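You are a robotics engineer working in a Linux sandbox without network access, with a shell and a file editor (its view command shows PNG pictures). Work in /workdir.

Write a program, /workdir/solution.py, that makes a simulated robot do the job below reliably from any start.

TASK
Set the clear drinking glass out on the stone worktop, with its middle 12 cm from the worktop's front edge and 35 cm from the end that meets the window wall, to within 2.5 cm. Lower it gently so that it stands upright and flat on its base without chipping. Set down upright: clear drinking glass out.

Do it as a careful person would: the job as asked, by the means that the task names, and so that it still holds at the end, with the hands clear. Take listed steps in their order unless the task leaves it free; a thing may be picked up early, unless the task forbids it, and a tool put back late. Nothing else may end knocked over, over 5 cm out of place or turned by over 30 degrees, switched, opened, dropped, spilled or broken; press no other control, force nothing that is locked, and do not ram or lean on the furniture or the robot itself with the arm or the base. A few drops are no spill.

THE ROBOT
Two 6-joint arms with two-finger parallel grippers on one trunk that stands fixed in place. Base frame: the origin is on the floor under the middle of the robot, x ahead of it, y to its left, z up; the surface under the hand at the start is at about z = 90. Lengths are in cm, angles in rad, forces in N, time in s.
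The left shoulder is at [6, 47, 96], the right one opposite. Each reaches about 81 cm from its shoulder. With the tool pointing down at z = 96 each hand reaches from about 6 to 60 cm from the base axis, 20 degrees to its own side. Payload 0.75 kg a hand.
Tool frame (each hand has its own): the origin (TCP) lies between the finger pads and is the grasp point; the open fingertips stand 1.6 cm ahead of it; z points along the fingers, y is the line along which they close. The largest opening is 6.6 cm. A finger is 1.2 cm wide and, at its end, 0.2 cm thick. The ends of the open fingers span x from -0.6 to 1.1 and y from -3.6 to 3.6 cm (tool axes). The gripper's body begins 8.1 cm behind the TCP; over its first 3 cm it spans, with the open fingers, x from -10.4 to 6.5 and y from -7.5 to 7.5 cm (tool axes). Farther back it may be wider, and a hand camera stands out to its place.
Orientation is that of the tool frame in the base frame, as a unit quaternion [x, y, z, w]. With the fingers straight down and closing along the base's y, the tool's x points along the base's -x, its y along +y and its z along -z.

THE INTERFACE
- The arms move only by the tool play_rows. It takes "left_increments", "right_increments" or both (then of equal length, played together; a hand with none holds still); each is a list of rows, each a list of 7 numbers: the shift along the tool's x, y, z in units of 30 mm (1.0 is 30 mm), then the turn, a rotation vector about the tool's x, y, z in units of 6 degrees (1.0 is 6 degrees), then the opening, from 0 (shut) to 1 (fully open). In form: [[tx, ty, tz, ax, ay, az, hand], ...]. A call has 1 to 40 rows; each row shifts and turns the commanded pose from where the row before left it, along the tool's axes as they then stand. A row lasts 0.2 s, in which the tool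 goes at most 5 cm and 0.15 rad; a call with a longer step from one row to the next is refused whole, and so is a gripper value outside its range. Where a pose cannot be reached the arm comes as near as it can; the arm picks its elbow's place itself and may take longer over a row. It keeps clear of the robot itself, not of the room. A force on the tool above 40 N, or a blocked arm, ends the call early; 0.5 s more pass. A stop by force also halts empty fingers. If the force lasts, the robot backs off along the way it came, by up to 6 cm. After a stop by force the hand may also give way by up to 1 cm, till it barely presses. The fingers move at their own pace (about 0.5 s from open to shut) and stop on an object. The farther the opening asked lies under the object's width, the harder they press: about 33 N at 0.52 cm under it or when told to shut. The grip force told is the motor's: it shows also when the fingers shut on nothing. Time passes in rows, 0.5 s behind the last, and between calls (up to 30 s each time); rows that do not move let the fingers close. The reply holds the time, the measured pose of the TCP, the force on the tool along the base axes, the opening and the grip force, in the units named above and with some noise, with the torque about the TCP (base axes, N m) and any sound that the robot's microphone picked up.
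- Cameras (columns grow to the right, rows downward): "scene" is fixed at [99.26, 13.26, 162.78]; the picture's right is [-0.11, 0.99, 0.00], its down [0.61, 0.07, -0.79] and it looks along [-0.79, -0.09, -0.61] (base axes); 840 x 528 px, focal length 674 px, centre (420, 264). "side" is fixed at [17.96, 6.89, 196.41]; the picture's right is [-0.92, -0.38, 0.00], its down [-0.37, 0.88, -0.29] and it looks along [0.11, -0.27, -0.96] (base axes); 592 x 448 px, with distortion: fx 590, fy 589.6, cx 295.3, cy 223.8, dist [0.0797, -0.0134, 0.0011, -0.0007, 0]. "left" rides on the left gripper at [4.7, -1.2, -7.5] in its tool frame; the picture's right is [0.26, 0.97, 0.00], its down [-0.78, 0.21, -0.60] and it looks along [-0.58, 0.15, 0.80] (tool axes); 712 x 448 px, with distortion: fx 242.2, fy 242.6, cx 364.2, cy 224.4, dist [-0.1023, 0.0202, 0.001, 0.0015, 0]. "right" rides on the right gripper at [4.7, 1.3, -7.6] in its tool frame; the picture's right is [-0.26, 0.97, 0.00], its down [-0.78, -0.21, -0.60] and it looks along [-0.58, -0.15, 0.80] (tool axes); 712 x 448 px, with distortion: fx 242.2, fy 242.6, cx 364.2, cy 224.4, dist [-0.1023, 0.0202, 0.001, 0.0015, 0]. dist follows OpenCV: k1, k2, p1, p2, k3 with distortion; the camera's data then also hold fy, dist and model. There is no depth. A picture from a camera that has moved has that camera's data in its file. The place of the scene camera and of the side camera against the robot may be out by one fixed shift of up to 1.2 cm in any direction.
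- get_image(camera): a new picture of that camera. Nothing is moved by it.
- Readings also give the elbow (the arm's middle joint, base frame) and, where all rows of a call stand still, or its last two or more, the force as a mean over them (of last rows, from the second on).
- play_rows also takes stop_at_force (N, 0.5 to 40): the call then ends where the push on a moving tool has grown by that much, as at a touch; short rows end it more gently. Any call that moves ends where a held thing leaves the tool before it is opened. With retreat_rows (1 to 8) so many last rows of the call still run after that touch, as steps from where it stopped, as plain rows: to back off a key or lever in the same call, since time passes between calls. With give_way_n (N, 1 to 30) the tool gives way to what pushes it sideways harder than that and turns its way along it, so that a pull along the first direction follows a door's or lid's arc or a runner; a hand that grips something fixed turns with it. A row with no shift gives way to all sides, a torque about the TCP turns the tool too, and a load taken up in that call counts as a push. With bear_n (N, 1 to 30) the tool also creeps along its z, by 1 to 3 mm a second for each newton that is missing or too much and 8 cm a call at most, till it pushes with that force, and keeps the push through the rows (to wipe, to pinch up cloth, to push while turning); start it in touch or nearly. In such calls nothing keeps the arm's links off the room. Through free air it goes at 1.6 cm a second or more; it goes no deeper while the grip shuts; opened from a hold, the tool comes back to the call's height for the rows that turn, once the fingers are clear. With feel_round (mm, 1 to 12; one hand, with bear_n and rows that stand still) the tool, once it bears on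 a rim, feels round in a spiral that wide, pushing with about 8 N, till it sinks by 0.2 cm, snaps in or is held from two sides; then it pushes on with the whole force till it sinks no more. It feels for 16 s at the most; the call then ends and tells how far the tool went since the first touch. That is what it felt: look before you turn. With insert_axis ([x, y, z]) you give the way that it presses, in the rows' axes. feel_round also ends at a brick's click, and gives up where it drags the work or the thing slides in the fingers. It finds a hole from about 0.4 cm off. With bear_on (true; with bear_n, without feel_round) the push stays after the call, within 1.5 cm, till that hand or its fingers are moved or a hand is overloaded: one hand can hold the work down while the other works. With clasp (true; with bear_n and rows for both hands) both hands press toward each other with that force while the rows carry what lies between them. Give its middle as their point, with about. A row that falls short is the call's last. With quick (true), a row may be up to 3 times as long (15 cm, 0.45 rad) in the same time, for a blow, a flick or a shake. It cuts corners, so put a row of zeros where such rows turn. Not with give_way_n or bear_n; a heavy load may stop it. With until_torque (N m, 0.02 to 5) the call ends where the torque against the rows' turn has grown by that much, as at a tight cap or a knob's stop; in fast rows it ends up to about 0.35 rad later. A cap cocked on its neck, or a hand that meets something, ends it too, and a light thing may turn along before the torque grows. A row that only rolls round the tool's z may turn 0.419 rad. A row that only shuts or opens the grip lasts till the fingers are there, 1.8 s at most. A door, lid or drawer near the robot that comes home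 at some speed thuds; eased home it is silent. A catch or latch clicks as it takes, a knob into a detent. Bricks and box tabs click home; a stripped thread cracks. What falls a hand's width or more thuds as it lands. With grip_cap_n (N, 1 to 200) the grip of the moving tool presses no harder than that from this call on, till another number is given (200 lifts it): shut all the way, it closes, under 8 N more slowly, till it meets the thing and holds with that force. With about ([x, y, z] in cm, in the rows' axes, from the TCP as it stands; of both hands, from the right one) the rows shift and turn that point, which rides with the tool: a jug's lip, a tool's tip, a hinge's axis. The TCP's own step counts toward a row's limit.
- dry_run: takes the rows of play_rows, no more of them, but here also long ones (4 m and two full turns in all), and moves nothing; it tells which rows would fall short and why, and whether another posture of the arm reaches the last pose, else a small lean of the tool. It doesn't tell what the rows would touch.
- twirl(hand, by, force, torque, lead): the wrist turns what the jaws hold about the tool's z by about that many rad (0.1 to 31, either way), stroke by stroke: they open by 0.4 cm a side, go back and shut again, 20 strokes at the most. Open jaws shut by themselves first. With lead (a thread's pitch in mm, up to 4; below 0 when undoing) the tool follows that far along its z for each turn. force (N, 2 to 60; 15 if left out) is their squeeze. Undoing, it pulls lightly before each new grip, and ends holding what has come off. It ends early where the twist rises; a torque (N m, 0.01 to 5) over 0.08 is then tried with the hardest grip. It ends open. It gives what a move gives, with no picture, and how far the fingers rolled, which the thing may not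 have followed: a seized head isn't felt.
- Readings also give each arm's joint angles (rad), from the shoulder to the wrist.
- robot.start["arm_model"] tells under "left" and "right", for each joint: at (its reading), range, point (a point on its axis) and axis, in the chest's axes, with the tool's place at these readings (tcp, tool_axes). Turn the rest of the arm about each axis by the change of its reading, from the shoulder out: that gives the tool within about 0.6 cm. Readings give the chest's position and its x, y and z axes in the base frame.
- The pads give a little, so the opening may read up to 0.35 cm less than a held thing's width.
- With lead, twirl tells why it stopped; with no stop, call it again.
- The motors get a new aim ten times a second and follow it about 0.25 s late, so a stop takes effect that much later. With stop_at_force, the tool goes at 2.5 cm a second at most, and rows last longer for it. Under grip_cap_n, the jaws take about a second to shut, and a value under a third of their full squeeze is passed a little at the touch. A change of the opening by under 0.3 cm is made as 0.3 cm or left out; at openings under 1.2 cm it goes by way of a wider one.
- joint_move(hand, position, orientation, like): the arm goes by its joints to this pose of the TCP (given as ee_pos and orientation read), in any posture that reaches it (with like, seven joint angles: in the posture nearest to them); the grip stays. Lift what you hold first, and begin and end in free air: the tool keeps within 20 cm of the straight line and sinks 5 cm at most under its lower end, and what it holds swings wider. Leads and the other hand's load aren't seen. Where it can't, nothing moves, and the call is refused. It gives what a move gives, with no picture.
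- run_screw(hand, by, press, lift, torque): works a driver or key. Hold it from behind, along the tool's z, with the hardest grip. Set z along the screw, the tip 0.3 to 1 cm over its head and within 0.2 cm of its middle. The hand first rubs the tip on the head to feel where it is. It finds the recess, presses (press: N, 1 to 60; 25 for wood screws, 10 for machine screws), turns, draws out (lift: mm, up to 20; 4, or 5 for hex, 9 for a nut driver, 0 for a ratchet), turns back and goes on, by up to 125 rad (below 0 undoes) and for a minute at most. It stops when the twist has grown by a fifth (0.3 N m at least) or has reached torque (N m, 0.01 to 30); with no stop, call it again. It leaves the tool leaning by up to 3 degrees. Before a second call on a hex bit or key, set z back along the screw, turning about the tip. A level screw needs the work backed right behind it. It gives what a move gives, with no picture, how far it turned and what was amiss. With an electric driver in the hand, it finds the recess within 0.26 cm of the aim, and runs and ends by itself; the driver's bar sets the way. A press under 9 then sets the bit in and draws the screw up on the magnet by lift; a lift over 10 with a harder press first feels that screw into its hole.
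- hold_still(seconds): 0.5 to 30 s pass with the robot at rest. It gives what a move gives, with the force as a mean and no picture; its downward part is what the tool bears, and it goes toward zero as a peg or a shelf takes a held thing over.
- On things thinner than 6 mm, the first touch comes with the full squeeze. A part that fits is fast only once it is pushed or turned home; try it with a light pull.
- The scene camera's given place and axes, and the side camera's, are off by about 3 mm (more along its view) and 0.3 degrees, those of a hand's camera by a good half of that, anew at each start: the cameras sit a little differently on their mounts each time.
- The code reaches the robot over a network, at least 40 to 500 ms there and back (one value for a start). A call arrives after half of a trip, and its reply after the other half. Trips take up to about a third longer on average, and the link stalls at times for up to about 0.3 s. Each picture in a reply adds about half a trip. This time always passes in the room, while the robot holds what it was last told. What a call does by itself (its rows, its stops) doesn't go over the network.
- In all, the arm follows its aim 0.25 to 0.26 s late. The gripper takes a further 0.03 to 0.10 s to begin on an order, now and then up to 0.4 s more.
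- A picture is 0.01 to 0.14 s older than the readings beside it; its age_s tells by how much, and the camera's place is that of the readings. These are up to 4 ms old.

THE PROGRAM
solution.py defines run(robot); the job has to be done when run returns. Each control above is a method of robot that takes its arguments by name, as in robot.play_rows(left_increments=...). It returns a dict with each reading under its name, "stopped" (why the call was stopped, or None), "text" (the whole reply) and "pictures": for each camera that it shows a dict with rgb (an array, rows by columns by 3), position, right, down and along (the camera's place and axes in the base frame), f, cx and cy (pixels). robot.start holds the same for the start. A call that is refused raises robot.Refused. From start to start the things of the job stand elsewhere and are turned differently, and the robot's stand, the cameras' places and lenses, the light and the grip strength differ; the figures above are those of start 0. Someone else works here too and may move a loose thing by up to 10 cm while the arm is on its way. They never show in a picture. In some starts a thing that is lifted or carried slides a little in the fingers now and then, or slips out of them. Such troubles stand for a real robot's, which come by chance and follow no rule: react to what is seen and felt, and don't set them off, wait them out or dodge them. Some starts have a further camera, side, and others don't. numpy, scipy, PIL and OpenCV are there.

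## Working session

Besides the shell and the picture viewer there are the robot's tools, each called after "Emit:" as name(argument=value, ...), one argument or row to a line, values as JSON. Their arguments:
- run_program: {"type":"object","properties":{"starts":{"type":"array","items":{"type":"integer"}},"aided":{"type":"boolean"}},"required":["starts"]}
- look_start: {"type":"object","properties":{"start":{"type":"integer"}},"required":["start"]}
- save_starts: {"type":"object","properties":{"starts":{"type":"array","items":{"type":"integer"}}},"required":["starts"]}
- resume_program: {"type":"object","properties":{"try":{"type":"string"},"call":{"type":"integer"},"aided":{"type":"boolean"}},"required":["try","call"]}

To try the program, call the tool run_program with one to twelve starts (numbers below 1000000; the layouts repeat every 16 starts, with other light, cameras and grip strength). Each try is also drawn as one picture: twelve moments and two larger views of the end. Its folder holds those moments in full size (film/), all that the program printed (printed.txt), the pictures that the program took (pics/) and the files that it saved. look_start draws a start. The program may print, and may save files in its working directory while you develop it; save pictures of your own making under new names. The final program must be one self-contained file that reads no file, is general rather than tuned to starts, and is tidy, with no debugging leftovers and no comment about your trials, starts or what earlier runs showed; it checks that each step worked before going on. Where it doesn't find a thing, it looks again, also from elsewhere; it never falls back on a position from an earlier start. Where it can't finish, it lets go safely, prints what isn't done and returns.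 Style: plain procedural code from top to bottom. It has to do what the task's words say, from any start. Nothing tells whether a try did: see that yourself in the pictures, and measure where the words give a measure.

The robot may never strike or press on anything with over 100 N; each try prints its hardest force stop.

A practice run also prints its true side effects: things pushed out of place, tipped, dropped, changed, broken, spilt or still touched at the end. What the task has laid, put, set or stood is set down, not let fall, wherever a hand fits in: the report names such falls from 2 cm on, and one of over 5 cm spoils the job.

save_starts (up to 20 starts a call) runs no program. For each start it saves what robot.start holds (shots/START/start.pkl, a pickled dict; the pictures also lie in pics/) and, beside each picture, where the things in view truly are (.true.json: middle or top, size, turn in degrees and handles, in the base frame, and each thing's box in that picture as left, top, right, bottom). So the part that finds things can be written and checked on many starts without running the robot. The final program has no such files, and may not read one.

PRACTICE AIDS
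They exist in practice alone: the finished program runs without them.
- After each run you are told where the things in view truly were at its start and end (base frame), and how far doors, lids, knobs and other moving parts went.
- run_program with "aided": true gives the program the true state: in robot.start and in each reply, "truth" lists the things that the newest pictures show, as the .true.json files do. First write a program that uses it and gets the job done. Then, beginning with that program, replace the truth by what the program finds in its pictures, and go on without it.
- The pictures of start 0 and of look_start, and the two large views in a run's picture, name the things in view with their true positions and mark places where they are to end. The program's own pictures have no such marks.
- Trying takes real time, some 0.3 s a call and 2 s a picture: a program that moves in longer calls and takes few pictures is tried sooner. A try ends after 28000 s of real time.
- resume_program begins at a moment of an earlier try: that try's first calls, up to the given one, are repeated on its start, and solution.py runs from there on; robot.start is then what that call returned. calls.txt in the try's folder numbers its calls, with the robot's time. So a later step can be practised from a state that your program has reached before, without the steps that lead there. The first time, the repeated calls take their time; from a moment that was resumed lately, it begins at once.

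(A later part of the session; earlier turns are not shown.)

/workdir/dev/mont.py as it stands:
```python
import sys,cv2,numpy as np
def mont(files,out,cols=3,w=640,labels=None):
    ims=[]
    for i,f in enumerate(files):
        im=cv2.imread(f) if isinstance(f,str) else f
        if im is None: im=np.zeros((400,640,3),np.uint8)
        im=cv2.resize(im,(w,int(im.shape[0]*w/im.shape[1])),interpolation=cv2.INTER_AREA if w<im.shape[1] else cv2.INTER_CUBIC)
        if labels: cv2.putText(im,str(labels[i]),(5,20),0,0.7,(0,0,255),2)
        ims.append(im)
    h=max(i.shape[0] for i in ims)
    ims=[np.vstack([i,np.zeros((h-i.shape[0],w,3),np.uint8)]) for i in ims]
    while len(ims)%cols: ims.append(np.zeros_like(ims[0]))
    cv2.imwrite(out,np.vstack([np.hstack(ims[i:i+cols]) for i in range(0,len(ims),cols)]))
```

View /workdir/dev/m1.png

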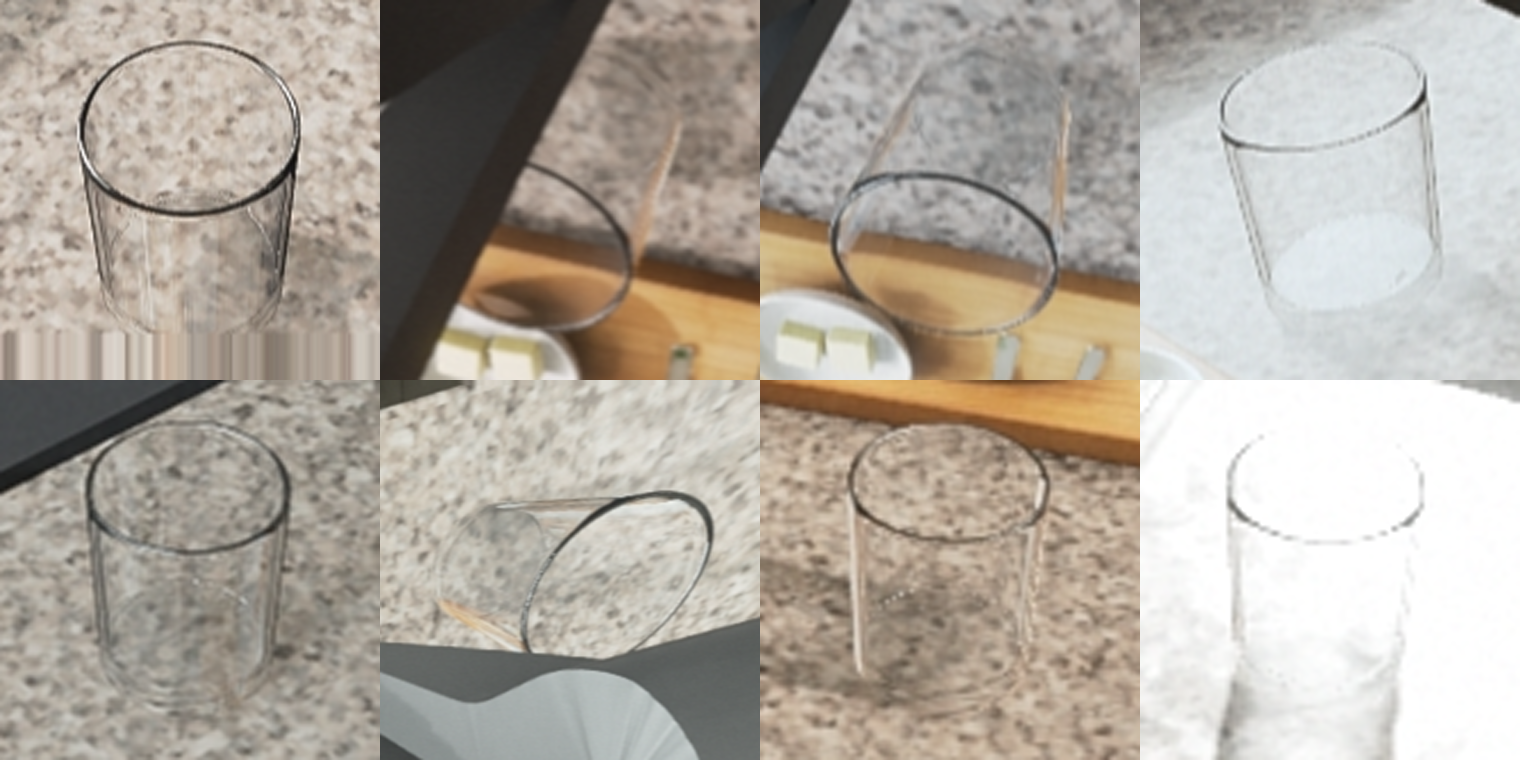

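```bash
cd /workdir; cat > dev/lib.py <<'E'
import numpy as np, cv2, pickle, json
from scipy.spatial.transform import Rotation as Rot
TOP_Z=90.0
def axes_of(cam):
    m=np.array([cam['right'],cam['down'],cam['along']],float)
    u,_,vt=np.linalg.svd(m); return u@vt
def project(cam,pts):
    q=(np.asarray(pts,float)-cam['position'])@axes_of(cam).T
    z=np.maximum(q[...,2],1e-3)
    x=np.clip(q[...,0]/z,-4,4);y=np.clip(q[...,1]/z,-4,4)
    k1,k2,p1,p2,k3=cam.get('dist',np.zeros(5))
    r2=x*x+y*y; g=1+r2*(k1+r2*(k2+r2*k3))
    u=cam['f']*(x*g+2*p1*x*y+p2*(r2+2*x*x))+cam['cx']
    v=cam.get('fy',cam['f'])*(y*g+p1*(r2+2*y*y)+2*p2*x*y)+cam['cy']
    return np.stack([u,v],-1)
def plan(cam,img,box,z,step):
    x0,x1,y0,y1=box
    xs=np.arange(x0,x1,step);ys=np.arange(y0,y1,step)
    P=np.stack(np.meshgrid(xs,ys,[z],indexing='ij'),-1)[:,:,0]
    uv=project(cam,P).astype(np.float32)
    h,w=img.shape[:2]
    ok=(uv[...,0]>1)&(uv[...,0]<w-2)&(uv[...,1]>1)&(uv[...,1]<h-2)
    return cv2.remap(img,uv[...,0],uv[...,1],cv2.INTER_CUBIC,borderMode=cv2.BORDER_REPLICATE),ok
def grey(cam):
    return np.log(cam['rgb'].astype(np.float32).mean(2)+15)
def load(s):
    d=pickle.load(open(f'/workdir/shots/{s}/start.pkl','rb'))
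    t=json.load(open(f'/workdir/shots/{s}/pics/000_scene.true.json'))['things']
    g=[o for o in t if o['name']=='tumbler'][0]['centre']
    return d,np.array(g[:2])
CORNER={0:(25,-65),1:(30,-65),2:(25,-65),3:(25,-70),4:(30,-65),5:(35,-65),6:(30,-65),7:(25,-65),8:(25,-65),9:(30,-70),10:(30,-65),11:(30,-65),12:(25,-70),13:(30,-65),14:(30,-65),15:(25,-65)}
def rim_map(cam,box,z=99.1,r=3.75,step=0.1,d=0.35,n=72):
    m=5.0
    big=(box[0]-m,box[1]+m,box[2]-m,box[3]+m)
    g,ok=plan(cam,grey(cam),big,z,step)
    g=cv2.GaussianBlur(g,(0,0),0.6)
    k=int(round(m/step)); H,W=g.shape
    def sh(a,v):
        return cv2.warpAffine(a,np.float32([[1,0,k+v[1]/step],[0,1,k+v[0]/step]]),(W-2*k,H-2*k),flags=cv2.INTER_LINEAR|cv2.WARP_INVERSE_MAP)
    S=0; okf=ok.astype(np.float32)
    for a in np.arange(n)*2*np.pi/n:
        e=np.array([np.cos(a),np.sin(a)])
        c=sh(g,r*e)
        v=np.minimum(sh(g,(r+d)*e),sh(g,(r-d)*e))-c
        S=S+np.clip(v/0.1,-0.5,1)*sh(okf,r*e)
    return S/n
def peak(S,box,step=0.1):
    i,j=np.unravel_index(S.argmax(),S.shape)
    T=S.copy(); cv2.circle(T,(int(j),int(i)),int(1.5/step),-1,-1)
    return np.array([box[0]+i*step,box[2]+j*step]),float(S.max()),float(T.max())
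E
cat > dev/t1.py <<'E'
from lib import *
import time
box=(22,62,-45,20)
np.set_printoptions(precision=1,suppress=True)
for s in range(60):
    d,g=load(s); o=[]
    t=time.time()
    for c in('scene','side'):
        p,a,b=peak(rim_map(d['pictures'][c],box),box)
        o.append(f'{c} {p-g} {a:.2f} {b:.2f}')
    print(s,*o)
print(time.time()-t)
for s in range(0,20,2):
    d,g=load(s)
    for c in ('scene','side'):
        b=(g[0]-3,g[0]+3,g[1]-3,g[1]+3)
        rs=np.arange(3.5,4.0,0.025)
        sc=[rim_map(d['pictures'][c],b,r=r,step=0.05).max() for r in rs]
        print(round(rs[np.argmax(sc)],3),end=' ')
E
cd dev; python3 t1.py
```

```text
0 scene [-1.   0.3] 0.33 0.14 side [-0.9 -0.1] 0.70 0.17
1 scene [0.  0.5] 0.34 0.21 side [-0.3  0. ] 0.41 0.12
2 scene [-1.  -0.6] 0.44 0.20 side [-0.4 -0.5] 0.54 0.20
3 scene [ 0.5 -1. ] 0.44 0.23 side [ 0.4 -0.7] 0.41 0.19
4 scene [1.7 0.2] 0.25 0.18 side [ 0.1 -0.4] 0.59 0.16
5 scene [0.3 0.9] 0.26 0.20 side [-0.3  0.2] 0.65 0.19
6 scene [ 0.4 -0.8] 0.22 0.15 side [0.2 0.1] 0.60 0.15
7 scene [-0.7 -0.5] 0.39 0.17 side [ 0.  -0.1] 0.35 0.23
8 scene [-0.7  0.7] 0.35 0.19 side [-0.3  0.7] 0.44 0.25
9 scene [-1.  -0.4] 0.38 0.16 side [-0.5 -0.1] 0.76 0.16
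10 scene [ 0.1 -0.3] 0.26 0.16 side [0.5 0.1] 0.42 0.17
11 scene [ 0.7 -1.3] 0.32 0.20 side [ 0.  -0.8] 0.57 0.13
12 scene [-0.4  0.3] 0.33 0.30 side [-0.1  0.4] 0.69 0.27
13 scene [0.6 0.7] 0.28 0.18 side [-0.7  0.4] 0.55 0.20
14 scene [-1.  -0.5] 0.45 0.18 side [-0.4 -0.5] 0.45 0.17
15 scene [-0.4 -1. ] 0.26 0.17 side [-0.8  0.4] 0.56 0.26
16 scene [0.1 0.3] 0.28 0.20 side [-0.6 -0.1] 0.64 0.25
17 scene [-0.6 -1.5] 0.29 0.17 side [-0.5 -0.9] 0.51 0.13
18 scene [-2.4  1. ] 0.28 0.20 side [0.9 0.3] 0.34 0.24
19 scene [-0.3 -0.8] 0.49 0.23 side [ 0.4 -0.3] 0.80 0.20
20 scene [-0.1  0.3] 0.29 0.27 side [ 0.8 -0.1] 0.35 0.21
21 scene [0.4 0.2] 0.27 0.22 side [ 0.6 -0.4] 0.68 0.14
22 scene [ 0.4 -0.4] 0.35 0.25 side [0.5 0.1] 0.71 0.15
23 scene [-0.9  0.4] 0.36 0.20 side [-0.6  0.1] 0.50 0.28
24 scene [-0.6 -1.1] 0.46 0.19 side [-0.2 -0.6] 0.69 0.23
25 scene [0.  0.2] 0.37 0.28 side [-0.3  0.6] 0.37 0.19
26 scene [-0.4  0.2] 0.36 0.16 side [0.  0.4] 0.39 0.17
27 scene [ 16.1 -35.1] 0.20 0.19 side [ 0.2 -1.1] 0.35 0.18
28 scene [1.1 0.9] 0.26 0.22 side [-0.5  1.1] 0.60 0.13
29 scene [-0.8 -0.1] 0.33 0.21 side [-0.3  0. ] 0.51 0.16
30 scene [-0.7 -0.2] 0.48 0.18 side [-0.3 -0.1] 0.72 0.21
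31 scene [-0.6 -0.2] 0.48 0.18 side [0.3 0.3] 0.68 0.20
32 scene [-0.5  0.1] 0.41 0.24 side [0.5 0.2] 0.52 0.19
33 scene [-1.1 -0.5] 0.36 0.22 side [ 0.2 -0.2] 0.69 0.17
34 scene [-0.9  0.4] 0.30 0.22 side [-0.5  0. ] 0.41 0.19
35 scene [ 0.3 -0.3] 0.38 0.20 side [0.8 0.1] 0.50 0.20
36 scene [0.2 0.1] 0.62 0.19 side [0.7 0.6] 0.35 0.20
37 scene [-1.1 -0.7] 0.24 0.17 side [-0.4 -0.3] 0.49 0.14
38 scene [-0.6  0.4] 0.29 0.19 side [-0.4  0.3] 0.45 0.22
39 scene [-0.5  0. ] 0.27 0.20 side [ 15.3 -27.5] 0.21 0.20
40 scene [-1.1 -1.7] 0.33 0.28 side [-0.2 -0.5] 0.59 0.23
41 scene [1.6 0. ] 0.24 0.17 side [-0.1 -0.4] 0.80 0.18
42 scene [-1.4 -0.9] 0.35 0.18 side [ 0.2 -0.3] 0.57 0.27
43 scene [-0.4 -0.1] 0.37 0.19 side [-0.1 -0.5] 0.27 0.15
44 scene [ 0.7 -0.8] 0.45 0.18 side [ 0.4 -0.3] 0.71 0.23
45 scene [-0.2 -0.4] 0.37 0.18 side [ 0.3 -0.3] 0.61 0.25
46 scene [-0.5  0.9] 0.55 0.24 side [0.6 0.3] 0.65 0.16
47 scene [-0.3  0.3] 0.32 0.23 side [-0.1  0.3] 0.37 0.27
48 scene [-1.3 -0.2] 0.45 0.21 side [0.5 0.6] 0.47 0.24
49 scene [  8.1 -10. ] 0.32 0.29 side [ 0.5 -0.3] 0.32 0.27
50 scene [0.5 1. ] 0.42 0.28 side [ 0.1 -0.3] 0.39 0.24
51 scene [0.1 0.3] 0.43 0.28 side [-0.4  0.2] 0.92 0.26
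52 scene [-0.7  0.1] 0.46 0.18 side [-0.2  0.1] 0.47 0.21
53 scene [1.6 0.1] 0.24 0.20 side [ 0.7 -0.5] 0.77 0.16
54 scene [-0.7  0.7] 0.43 0.26 side [0.  0.3] 0.61 0.19
55 scene [-0.1 -1.7] 0.28 0.20 side [ 0.9 -0.6] 0.26 0.16
56 scene [-1.4 -1.3] 0.43 0.22 side [-0.6 -0.5] 0.64 0.15
57 scene [ 0.  -1.1] 0.20 0.15 side [0.9 0.7] 0.32 0.27
58 scene [ 25.7 -16.2] 0.35 0.32 side [0.4 0.3] 0.26 0.16
59 scene [-0.2 -0.1] 0.33 0.12 side [0.2 0.7] 0.58 0.21
0.3867766857147217
3.95 3.875 3.9 3.9 3.95 3.9 3.65 3.85 3.9 3.925 3.975 3.925 3.925 3.8 3.9 3.925 3.925 3.875 3.95 3.9 
```

```bash
cd /workdir; cat > solution.py <<'E'
import numpy as np, pickle
from scipy.spatial.transform import Rotation as Rot
np.set_printoptions(precision=2,suppress=True)
DOWN=Rot.from_quat([0,1,0,0])
def ori(yaw,pitch=0): return Rot.from_euler('z',yaw,degrees=True)*Rot.from_euler('y',-pitch,degrees=True)*DOWN
def run(robot):
    log=[('start',robot.start)]
    st={'p':np.array(robot.start['right_ee_pos']),'R':Rot.from_quat(robot.start['right_orientation'])}
    def go(tag,p,R,g,v=3.0,pics=('right',),**kw):
        p=np.array(p,float); rv=(st['R'].inv()*R).as_rotvec()
        n=int(max(1,np.ceil(np.linalg.norm(p-st['p'])/v),np.ceil(np.linalg.norm(rv)/0.12)))
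        rows=[];Rc=st['R']
        for i in range(n):
            rows.append([*(Rc.inv().apply((p-st['p'])/n)/3),*(np.degrees(rv/n)/6),g]); Rc=Rc*Rot.from_rotvec(rv/n)
        rows+=[[0]*6+[g]]*2
        r=robot.play_rows(right_increments=[[float(x) for x in q] for q in rows],**kw)
        st['p']=p;st['R']=R
        print(tag,'t',r['t'],'err',np.array(r['right_ee_pos'])-p,np.degrees((Rot.from_quat(r['right_orientation'])*R.inv()).as_rotvec()),'F',r['right_ft_force'],'gap',r['right_finger_gap'],r['right_gripper_force'],r['stopped'],list(r['pictures']))
        r=dict(r); r['pictures']=dict(r['pictures'])
        for c in pics:
            if c not in r['pictures']: r['pictures'][c]=robot.get_image(camera=c)['pictures'][c]
        log.append((tag,r))
        return r
    g=np.array([o for o in (robot.start['truth']['things'] if isinstance(robot.start['truth'],dict) else robot.start['truth']) if o['name']=='tumbler'][0]['centre'][:2])
    go('v1',[36,-38,120],ori(0),1)
    r=go('v1b',[36,-38,120],ori(0),1,pics=())
    print(r['text'])
    go('v1c',[36,-38,120],ori(0),0)
    go('v2',[42,-28,118],ori(0),1)
    go('v3',[38,-44,120],ori(-60),1)
    go('v4',[36,-22,118],ori(50),1)
    d=g-np.array([6,-47]); yaw=np.degrees(np.arctan2(d[1],d[0])); R=ori(yaw,15)
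    y=R.apply([0,1,0])
    p=np.array([*g,97.7])+3.85*y
    go('g1',p+[0,0,12],R,1)
    go('g2',p+[0,0,5],R,0.7)
    go('g3',p,R,0.7,v=0.7)
    r=go('shut',p,R,0,pics=('right','scene'))
    print(r['text'])
    go('lift',p+[0,0,4],R,0,v=0.7,pics=('right','scene','side'))
    print([o for o in log[-1][1]['truth'] if o['name']=='tumbler'] if isinstance(log[-1][1]['truth'],list) else '')
    for k in (2,1,0.5,0,-0.5):
        go('down',p+[0,0,k],R,0,v=0.3,pics=())
    go('open',p+[0,0,-0.5],R,0.6)
    go('up',p+[0,0,10],R,0.6,v=1)
    pickle.dump(log,open('log.pkl','wb'))
E
```

```text
(no output)
```

Emit:
run_program(
  starts=[0],
  aided=true,
)

```text
start 0: the program ran to its end; ended at 42 s after 33 calls; force stops 0; side effects: none; picture: runs/004_start0/film.png
truly, at the start (base frame, cm): tumbler middle [39.6, -11.7, 94.6], turned -152.0 degrees; front worktop top [38.5, 35.0, 90.0], turned -90.0 degrees; front right knob middle [57.7, 61.5, 91.6], turned to 0.0 degrees (shut 0.0, open 160.0); back left knob middle [57.7, 77.5, 91.6], turned to 0.0 degrees (shut 0.0, open 160.0); golden pancake middle [74.9, 60.9, 96.0]; serving plate middle [65.8, 19.5, 93.0], turned -90.0 degrees; top kitchen unit drawer middle [49.7, 15.8, 77.8], slid to 0.0 (shut 0.0, open 47.5); frying pan middle [84.2, 59.3, 97.7], turned -4.0 degrees; front left knob middle [57.7, 85.5, 91.6], turned to 0.0 degrees (shut 0.0, open 160.0); small dark pancake middle [59.2, -27.8, 92.9]; strawberry middle [62.0, -48.7, 93.3], turned -157.0 degrees
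truly, at the end (base frame, cm): tumbler middle [39.6, -12.0, 94.6], turned -157.0 degrees; front worktop top [38.5, 35.0, 90.0], turned -90.0 degrees; butter pat middle [58.3, -8.0, 93.2]; butter pat middle [58.8, -10.9, 93.2]; butter dish middle [58.5, -9.5, 92.8], turned -90.0 degrees; front right knob middle [57.7, 61.5, 91.6], turned to 0.0 degrees (shut 0.0, open 160.0); oven temperature dial middle [23.7, 56.5, 80.6], turned to 0.0 degrees (shut 0.0, open 260.0); small dark pancake middle [59.2, -27.8, 92.9]; spoon middle [65.0, 0.5, 92.7], turned 1.0 degrees; fork middle [65.0, 4.8, 92.9], turned -2.0 degrees; cooling rack middle [65.0, -27.5, 90.8], turned -88.0 degrees; back left knob middle [57.7, 77.5, 91.6], turned to 0.0 degrees (shut 0.0, open 160.0); syrup jug middle [72.5, -9.5, 95.8], turned 110.0 degrees; bamboo board middle [66.2, 9.0, 90.9], turned -90.0 degrees; golden pancake middle [74.9, 60.9, 96.0]; serving plate middle [65.8, 19.5, 93.0], turned -90.0 degrees
truly, parts that move: front right knob turns from 0 (shut) to 160 (open) degrees: 0 at the start, 0 to 0 on the way, 0 at the end; back left knob turns from 0 (shut) to 160 (open) degrees: 0 at the start, 0 to 0 on the way, 0 at the end; top kitchen unit drawer slides from 0 (shut) to 475 (open) mm: 0 at the start, 0 to 0 on the way, 0 at the end; front left knob turns from 0 (shut) to 160 (open) degrees: 0 at the start, 0 to 0 on the way, 0 at the end; back right knob turns from 0 (shut) to 160 (open) degrees: 0 at the start, 0 to 0 on the way, 0 at the end; oven temperature dial turns from 0 (shut) to 260 (open) degrees: 0 at the start, 0 to 0 on the way, 0 at the end
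] [ 0.11  0.   -0.11] F [-7.8, -2.3, -7.5] gap 0.0 25.9 None []
v2 t 7.2 err [-0.15 -0.04 -0.17] [-0.23  0.34  0.  ] F [-12.4, -6.4, -10.5] gap 6.59 0.0 None []
v3 t 10.3 err [ 0.89  0.03 -0.63] [0.16 0.97 0.25] F [15.1, 3.0, 11.4] gap 6.59 0.0 None []
v4 t 14.8 err [ 0.09 -0.05 -0.06] [-0.05  0.1  -0.61] F [-15.6, -13.9, -19.0] gap 6.59 0.1 None []
g1 t 17.4 err [-0.11 -0.04  0.09] [-0.43 -0.07  0.21] F [4.4, 5.7, 8.7] gap 6.59 0.1 None []
g2 t 19.3 err [ 0.09  0.27 -0.53] [-1.13  0.37  0.3 ] F [9.7, 10.0, 5.9] gap 4.59 0.0 None []
g3 t 22.2 err [0.07 0.22 0.46] [-0.2  -0.36  0.36] F [2.1, 3.1, 7.2] gap 4.59 0.1 None []
shut t 23.9 err [0.07 0.24 0.27] [-0.3  -0.56  0.84] F [-0.1, 2.7, 6.5] gap 0.33 32.8 None []
t: 23.9
left_ee_pos: [39.67, 46.97, 103.65]
left_orientation: [0.0, 1.0, 0.001, -0.004]
left_ft_force: [-0.3, 0.7, 0.3]
left_mean force: [-0.08, -0.05, 0.07]
left_wrist_torque: [-0.06, 0.07, -0.02]
left_finger_gap: 6.59
left_gripper_force: 0.1
left_joint angles: [0.002, -0.068, 0.0, 1.728, -0.002, 1.489, 0.002]
left_elbow: [9.91, 47.01, 126.29]
right_ee_pos: [36.88, -8.81, 97.97]
right_orientation: [-0.398, 0.908, 0.048, 0.123]
right_ft_force: [-0.1, 2.7, 6.5]
right_mean force: [1.45, 3.15, 6.23]
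right_wrist_torque: [-0.48, 0.05, 0.01]
right_finger_gap: 0.33
right_gripper_force: 32.8
right_joint angles: [0.902, 0.297, 0.0, 1.466, -0.033, 1.117, 0.086]
right_elbow: [15.01, -35.59, 122.9]
right joints allow a turn about the tool's z of: [2.967, -3.142]
chest position: [-0.01, 0.01, 95.98]
chest axes: [[1.0, 0.0, 0.0001], [0.0, 1.0, -0.0001], [-0.0001, 0.0001, 1.0]]
lift t 26.7 err [-0.11 -0.07 -1.55] [-1.74  0.85  0.5 ] F [-5.3, -5.8, -10.9] gap 0.33 32.9 None []
[{'name': 'tumbler', 'centre': [39.5, -12.4, 96.7], 'size': [8.0, 7.8, 9.2], 'yaw': -157.0, 'tilt': 3, 'foot_top_z': [91.9, 101.6]}]
down t 30.0 err [ 0.04  0.1  -0.48] [-0.89  0.34  0.47] F [4.9, 7.1, 3.0] gap 0.33 33.1 None []
down t 31.9 err [ 0.06  0.11 -0.14] [-0.65  0.07  0.46] F [2.7, 4.2, 3.8] gap 0.33 33.0 None []
down t 33.3 err [ 0.05  0.12 -0.05] [-0.49  0.02  0.37] F [5.6, 8.5, 7.4] gap 0.33 32.7 None []
down t 34.8 err [0.05 0.27 0.32] [-0.1  -0.31  0.37] F [3.9, 7.9, 9.8] gap 0.33 32.7 None []
down t 36.3 err [-0.03  0.36  0.67] [ 0.13 -0.35  0.64] F [4.5, 9.1, 15.0] gap 0.33 32.5 None []
open t 37.8 err [0.01 0.24 0.45] [-0.26 -0.51  0.34] F [1.2, 3.1, 6.6] gap 3.92 0.1 None []
up t 41.3 err [ 0.01  0.2  -0.6 ] [-0.86  0.13 -0.07] F [-10.2, -12.6, -9.7] gap 3.92 0.1 None []
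```

```bash
cd /workdir; ls runs/004_start0; grep -E '^v1' runs/004_start0/printed.txt; head -5 runs/004_start0/calls.txt | cut -c1-200; python3 -c "
import sys,pickle; sys.path.insert(0,'dev')
from mont import *
L=pickle.load(open('runs/004_start0/log.pkl','rb'))
k=[(t,r) for t,r in L if t in('v1','v1c','v2','v3','v4','g1','g2','g3','lift')]
mont([r['pictures']['right']['rgb'][...,::-1].copy() for t,r in k],'dev/m1.png',labels=[t for t,r in k],w=620)
"
```

```text
calls.txt
film
film.png
log.pkl
pics
printed.txt
solution.py
v1 t 1.8 err [-0.25  0.1   0.05] [ 0.11  0.   -0.11] F [-14.0, -2.9, -16.6] gap 6.59 0.1 None []
v1b t 3.4 err [-0.24  0.1   0.08] [ 0.11  0.   -0.11] F [-12.0, -2.5, -13.1] gap 6.59 0.0 None []
v1c t 5.0 err [-0.23  0.09  0.1 ] [ 0.11  0.   -0.11] F [-7.8, -2.3, -7.5] gap 0.0 25.9 None []
1 1.8 s play_rows
2 2.0 s get_image
3 3.4 s play_rows
4 5.0 s play_rows
5 5.2 s get_image
```

View /workdir/dev/m1.png

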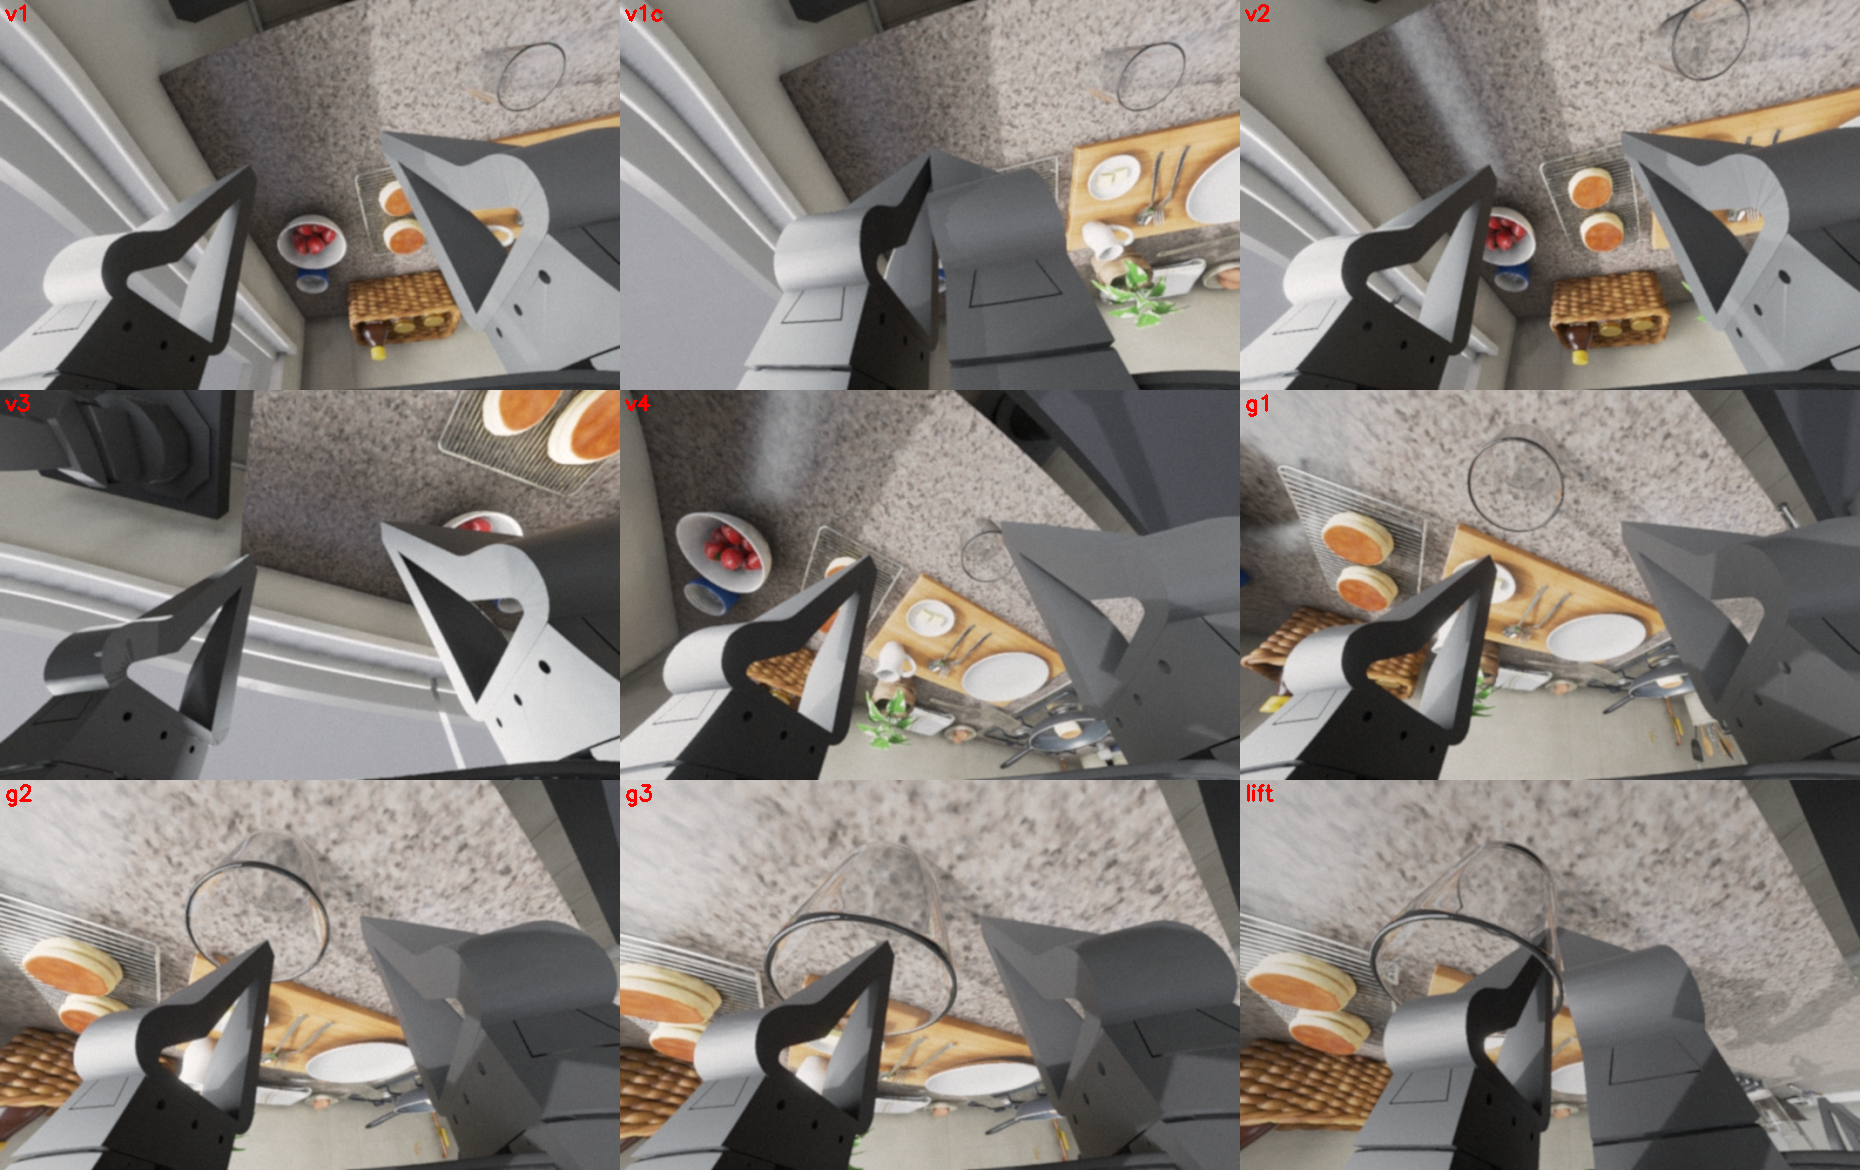

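```bash
cd /workdir; cat > dev/vis.py <<'E'
import cv2
import numpy as np
from scipy.optimize import least_squares
from scipy.spatial.transform import Rotation as Rot

TOP_Z = 90.0          # height of the worktop
RIM_HEIGHT = 9.1      # middle of the glass's lip above its base
RIM_RADIUS = 3.87     # middle of the lip from the glass's axis
PLAN_STEP = 0.15      # cm per pixel in plan views of the worktop


# ---------------------------------------------------------------- cameras

def make_view(reply, name):
    """A picture with its camera's pose; for a hand camera also the tool's pose in its axes."""
    pic = reply["pictures"][name]
    rot = Rot.from_matrix(np.array([pic["right"], pic["down"], pic["along"]], float).T)
    view = {
        "name": name, "pos": np.array(pic["position"], float), "rot": rot,
        "rgb": pic["rgb"],
        "grey": np.log(pic["rgb"].astype(np.float32).mean(2) + 15),
        "lens": np.array([[pic["f"], 0, pic["cx"]], [0, pic.get("fy", pic["f"]), pic["cy"]], [0, 0, 1]]),
        "dist": np.array(pic.get("dist", np.zeros(5)), float),
    }
    if name in ("left", "right"):
        view["read_pos"] = np.array(reply[name + "_ee_pos"], float)
        view["read_rot"] = Rot.from_quat(reply[name + "_orientation"])
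        view["tool_pos"] = rot.inv().apply(view["read_pos"] - view["pos"])
        view["tool_rot"] = rot.inv() * view["read_rot"]
        view["gap"] = reply[name + "_finger_gap"]
    return view


def tool_pose(view):
    return view["pos"] + view["rot"].apply(view["tool_pos"]), view["rot"] * view["tool_rot"]


def moved(view, change):
    """The view shifted by change[:3] and turned by change[3:], a hand's about its TCP."""
    turn = Rot.from_rotvec(change[3:])
    pivot = tool_pose(view)[0] if "gap" in view else view["pos"]
    return dict(view, pos=pivot + turn.apply(view["pos"] - pivot) + change[:3], rot=turn * view["rot"])


def project(view, points):
    q = (points - view["pos"]) @ view["rot"].as_matrix()
    depth = np.maximum(q[..., 2], 1e-3)
    x, y = np.clip(q[..., 0] / depth, -4, 4), np.clip(q[..., 1] / depth, -4, 4)
    k1, k2, p1, p2, k3 = view["dist"]
    r2 = x * x + y * y
    gain = np.maximum(1 + r2 * (k1 + r2 * (k2 + r2 * k3)), 0.5)
    lens = view["lens"]
    return np.stack([lens[0, 0] * (x * gain + 2 * p1 * x * y + p2 * (r2 + 2 * x * x)) + lens[0, 2],
                     lens[1, 1] * (y * gain + p1 * (r2 + 2 * y * y) + 2 * p2 * x * y) + lens[1, 2]], -1)


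def pixel_rays(view, pixels):
    flat = cv2.undistortPoints(np.asarray(pixels, float).reshape(-1, 1, 2), view["lens"], view["dist"]).reshape(-1, 2)
    return np.column_stack([flat, np.ones(len(flat))])


def behind_fingers(view, points):
    """Which points the hand's own fingers may hide from its camera."""
    pos, rot = tool_pose(view)
    eye = rot.inv().apply(view["pos"] - pos)
    q = (points - pos) @ rot.as_matrix()
    hidden = np.zeros(q.shape[:-1], bool)
    for face in (1.1, -0.6):
        share = (eye[0] - face) / np.maximum(eye[0] - q[..., 0], 1e-6)
        cut = eye + share[..., None] * (q - eye)
        hidden |= (share < 1) & (cut[..., 2] < 1.8) & (np.abs(cut[..., 1]) > view["gap"] / 2 - 0.3)
    return hidden


def sample(view, points, image=None):
    """The picture's values at a 2-D array of points, and which of them are in sight."""
    image = view["grey"] if image is None else image
    uv = project(view, points).astype(np.float32)
    seen = (uv > 1).all(-1) & (uv < np.array(image.shape[1::-1]) - 2).all(-1)
    if "gap" in view:
        seen &= ~behind_fingers(view, points)
    return cv2.remap(image, uv, None, cv2.INTER_CUBIC, borderMode=cv2.BORDER_REPLICATE), seen


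def grid(box, z, step):
    xs, ys = np.arange(box[0], box[1], step), np.arange(box[2], box[3], step)
    return np.stack(np.meshgrid(xs, ys, [z], indexing="ij"), -1)[:, :, 0]


def speckle(view, box):
    """Plan view of the stone's speckle, with the lighting taken out."""
    plan, seen = sample(view, grid(box, TOP_Z, PLAN_STEP))
    fine = cv2.GaussianBlur(plan, (0, 0), 0.8) - cv2.GaussianBlur(plan, (0, 0), 3.5)
    return fine / np.sqrt(cv2.GaussianBlur(fine * fine, (0, 0), 5) + 1e-5), seen


def match_speckle(a, b, box, reach, spacing=2.5):
    """Pairs of worktop points, as views a and b place them, that show the same speckle."""
    (plan_a, seen_a), (plan_b, seen_b) = speckle(a, box), speckle(b, box)
    half, far = 13, int(reach / PLAN_STEP)
    whole = np.ones((2 * half + 1,) * 2, np.uint8)
    seen_a, seen_b = (cv2.erode(s.astype(np.uint8), whole, borderValue=0) for s in (seen_a, seen_b))
    plan_b = np.pad(plan_b, far)
    pairs = []
    stride = int(spacing / PLAN_STEP)
    for i, j in np.argwhere((seen_a & seen_b)[::stride, ::stride]) * stride:
        fit = cv2.matchTemplate(plan_b[i - half:i + half + 2 * far + 1, j - half:j + half + 2 * far + 1],
                                plan_a[i - half:i + half + 1, j - half:j + half + 1], cv2.TM_CCOEFF_NORMED)
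        _, best, _, (v, u) = cv2.minMaxLoc(fit)
        if best > 0.5 and 0 < u < 2 * far and 0 < v < 2 * far:
            du = (fit[u + 1, v] - fit[u - 1, v]) / (4 * best - 2 * fit[u + 1, v] - 2 * fit[u - 1, v] + 1e-9)
            dv = (fit[u, v + 1] - fit[u, v - 1]) / (4 * best - 2 * fit[u, v + 1] - 2 * fit[u, v - 1] + 1e-9)
            pairs.append([[i, j], [i + u + du - far, j + v + dv - far]])
    if len(pairs) < 8:
        return None
    pairs = np.array(pairs) * PLAN_STEP + [box[0], box[2]]
    _, good = cv2.findHomography(pairs[:, 0], pairs[:, 1], cv2.RANSAC, 0.15)
    if good is None or good.sum() < 8:
        return None
    pairs = pairs[good.ravel() > 0]
    return np.concatenate([pairs, np.full((len(pairs), 2, 1), TOP_Z)], -1)


def misfit(a, b, new_a, new_b, pairs):
    """Pixels by which matched speckle disagrees when views a and b get new poses."""
    rays = (new_a["rot"] * a["rot"].inv()).apply(pairs[:, 0] - a["pos"])
    ground = new_a["pos"] + rays * ((TOP_Z - new_a["pos"][2]) / rays[:, 2:])
    return (project(new_b, ground) - project(b, pairs[:, 1])).ravel()


def align_views(views, box, verbose=False):
    """Correct the views' poses, each within its camera's tolerance, till their speckle agrees."""
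    spread = np.array([[0.5] * 3 + [0.06] * 3 if "gap" in v else [0.7] * 3 + [0.005] * 3 for v in views])
    change = np.zeros((len(views), 6))
    for reach in (6.0, 3.0, 0.8):
        now = [moved(v, c) for v, c in zip(views, change)]
        links = [(i, j, match_speckle(now[i], now[j], box, reach)) for j in range(len(now)) for i in range(j)]
        links = [link for link in links if link[2] is not None]

        def errors(x):
            new = [moved(v, c) for v, c in zip(views, x.reshape(-1, 6) * spread)]
            return np.concatenate([x] + [misfit(now[i], now[j], new[i], new[j], p) / 0.7 for i, j, p in links])

        res = least_squares(errors, (change / spread).ravel())
        change = res.x.reshape(-1, 6) * spread
        if verbose: print([(i, j, len(p)) for i, j, p in links], np.std(res.fun[change.size:]) * .7)
    linked = {k for i, j, _ in links for k in (i, j)}
    return [moved(v, c) if k in linked else None for k, (v, c) in enumerate(zip(views, change))]
E
cat > dev/t2.py <<'E'
from vis import *
import pickle,time
np.set_printoptions(precision=2,suppress=True)
print(cv2.__version__)
L=pickle.load(open('../runs/004_start0/log.pkl','rb'))
tags=('start','v1','v2','v3','v4','g1','g2','g3','lift','open')
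V=[make_view(r,'right') for t,r in L if t in tags]+[make_view(L[0][1],c) for c in('scene','side')]
t=time.time()
A=align_views(V,(20,62,-72,15),True)
print(time.time()-t)
for tg,v,a in zip(tags+('scene','side'),V,A):
    if 'gap' in v:
        p,R=tool_pose(a); print(tg,p-v['read_pos'],'base',np.degrees((R*v['read_rot'].inv()).as_rotvec()),'tool',np.degrees((v['read_rot'].inv()*R).as_rotvec()), 'cam',a['pos']-v['pos'])
    else: print(tg,a['pos']-v['pos'],np.degrees((a['rot']*v['rot'].inv()).as_rotvec()))
from mont import mont
ims=[]
for a in [A[k] for k in (0,1,2,8,10,11)]:
    im,s=sample(a,grid((15,70,-80,10),90,.15),a['rgb']); im=im[...,::-1].copy(); im[~s]//=3
    cv2.circle(im,(100,67),4,(0,0,255),1); ims.append(im)
mont(ims,'m1.png',cols=3,w=600)
E
cd dev; python3 t2.py | cut -c1-700
```

```text
4.12.0
[(0, 1, 136), (0, 2, 96), (1, 2, 146), (0, 3, 101), (1, 3, 113), (2, 3, 109), (0, 4, 103), (1, 4, 115), (2, 4, 104), (3, 4, 48), (1, 5, 13), (2, 5, 35), (4, 5, 55), (1, 6, 9), (2, 6, 21), (4, 6, 34), (5, 6, 48), (1, 7, 10), (2, 7, 15), (4, 7, 22), (5, 7, 23), (6, 7, 25), (1, 8, 11), (2, 8, 17), (4, 8, 19), (5, 8, 21), (6, 8, 29), (7, 8, 19), (1, 9, 9), (2, 9, 14), (4, 9, 18), (5, 9, 18), (6, 9, 21), (7, 9, 30), (8, 9, 18), (0, 10, 118), (1, 10, 129), (2, 10, 141), (3, 10, 77), (4, 10, 141), (5, 10, 92), (6, 10, 42), (7, 10, 20), (8, 10, 20), (9, 10, 16), (0, 11, 167), (1, 11, 168), (2, 11, 162), (3, 11, 110), (4, 11, 191), (5, 11, 102), (6, 11, 45), (7, 11, 22), (8, 11, 24), (9, 11, 19), (10
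[(0, 1, 151), (0, 2, 108), (1, 2, 165), (0, 3, 107), (1, 3, 118), (2, 3, 118), (0, 4, 119), (1, 4, 117), (2, 4, 114), (3, 4, 52), (0, 5, 10), (1, 5, 15), (2, 5, 39), (4, 5, 59), (1, 6, 10), (2, 6, 20), (4, 6, 26), (5, 6, 48), (1, 7, 12), (2, 7, 19), (4, 7, 22), (5, 7, 27), (6, 7, 32), (1, 8, 13), (2, 8, 19), (4, 8, 16), (5, 8, 21), (6, 8, 22), (7, 8, 23), (1, 9, 10), (2, 9, 18), (4, 9, 16), (5, 9, 22), (6, 9, 26), (7, 9, 34), (8, 9, 21), (0, 10, 127), (1, 10, 141), (2, 10, 156), (3, 10, 83), (4, 10, 144), (5, 10, 92), (6, 10, 35), (7, 10, 23), (8, 10, 20), (9, 10, 17), (0, 11, 186), (1, 11, 181), (2, 11, 188), (3, 11, 112), (4, 11, 187), (5, 11, 97), (6, 11, 43), (7, 11, 29), (8, 11, 28), (9
[(0, 1, 151), (0, 2, 109), (1, 2, 165), (0, 3, 107), (1, 3, 119), (2, 3, 120), (0, 4, 119), (1, 4, 117), (2, 4, 113), (3, 4, 52), (0, 5, 11), (1, 5, 15), (2, 5, 37), (4, 5, 58), (1, 6, 9), (2, 6, 20), (4, 6, 30), (5, 6, 47), (1, 7, 12), (2, 7, 19), (4, 7, 21), (5, 7, 28), (6, 7, 31), (1, 8, 13), (2, 8, 19), (4, 8, 17), (5, 8, 23), (6, 8, 27), (7, 8, 23), (1, 9, 10), (2, 9, 17), (4, 9, 15), (5, 9, 22), (6, 9, 27), (7, 9, 33), (8, 9, 21), (0, 10, 129), (1, 10, 141), (2, 10, 157), (3, 10, 83), (4, 10, 144), (5, 10, 94), (6, 10, 35), (7, 10, 22), (8, 10, 20), (9, 10, 16), (0, 11, 186), (1, 11, 183), (2, 11, 186), (3, 11, 113), (4, 11, 192), (5, 11, 103), (6, 11, 42), (7, 11, 29), (8, 11, 28), (9
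16.81137204170227
start [-0.14  0.26  0.36] base [-1.38  2.3  -0.31] tool [1.37 2.3  0.31] cam [0.17 0.46 0.51]
v1 [-0.18  0.33  0.36] base [-1.32  2.36 -0.33] tool [1.33 2.36 0.34] cam [0.14 0.53 0.52]
v2 [-0.1   0.15  0.36] base [-1.71  2.19 -0.4 ] tool [1.71 2.19 0.4 ] cam [0.2 0.4 0.5]
v3 [-0.07  0.63  0.33] base [-1.11  2.74 -0.35] tool [2.92 0.43 0.37] cam [0.31 0.78 0.29]
v4 [-0.04 -0.17  0.43] base [-1.89  1.78 -0.38] tool [-0.12  2.59  0.38] cam [0.17 0.11 0.64]
g1 [ 0.06 -0.32  0.18] base [-2.19  1.34 -0.38] tool [0.61 2.51 0.22] cam [ 0.17 -0.06  0.45]
g2 [ 0.04 -0.3   0.18] base [-2.27  1.27 -0.31] tool [0.68 2.53 0.13] cam [ 0.16 -0.03  0.44]
g3 [ 0.06 -0.26  0.2 ] base [-2.39  1.58 -0.22] tool [0.52 2.82 0.07] cam [0.21 0.01 0.51]
lift [ 0.11 -0.19  0.17] base [-2.61  1.8  -0.27] tool [0.51 3.14 0.13] cam [0.29 0.13 0.5 ]
open [ 0.07 -0.23  0.18] base [-2.61  1.69 -0.22] tool [0.59 3.05 0.04] cam [0.24 0.07 0.51]
scene [ 0.03  0.03 -0.92] [-0.11 -0.09  0.22]
side [ 0.35  0.17 -0.4 ] [ 0.11 -0.25 -0.09]
```

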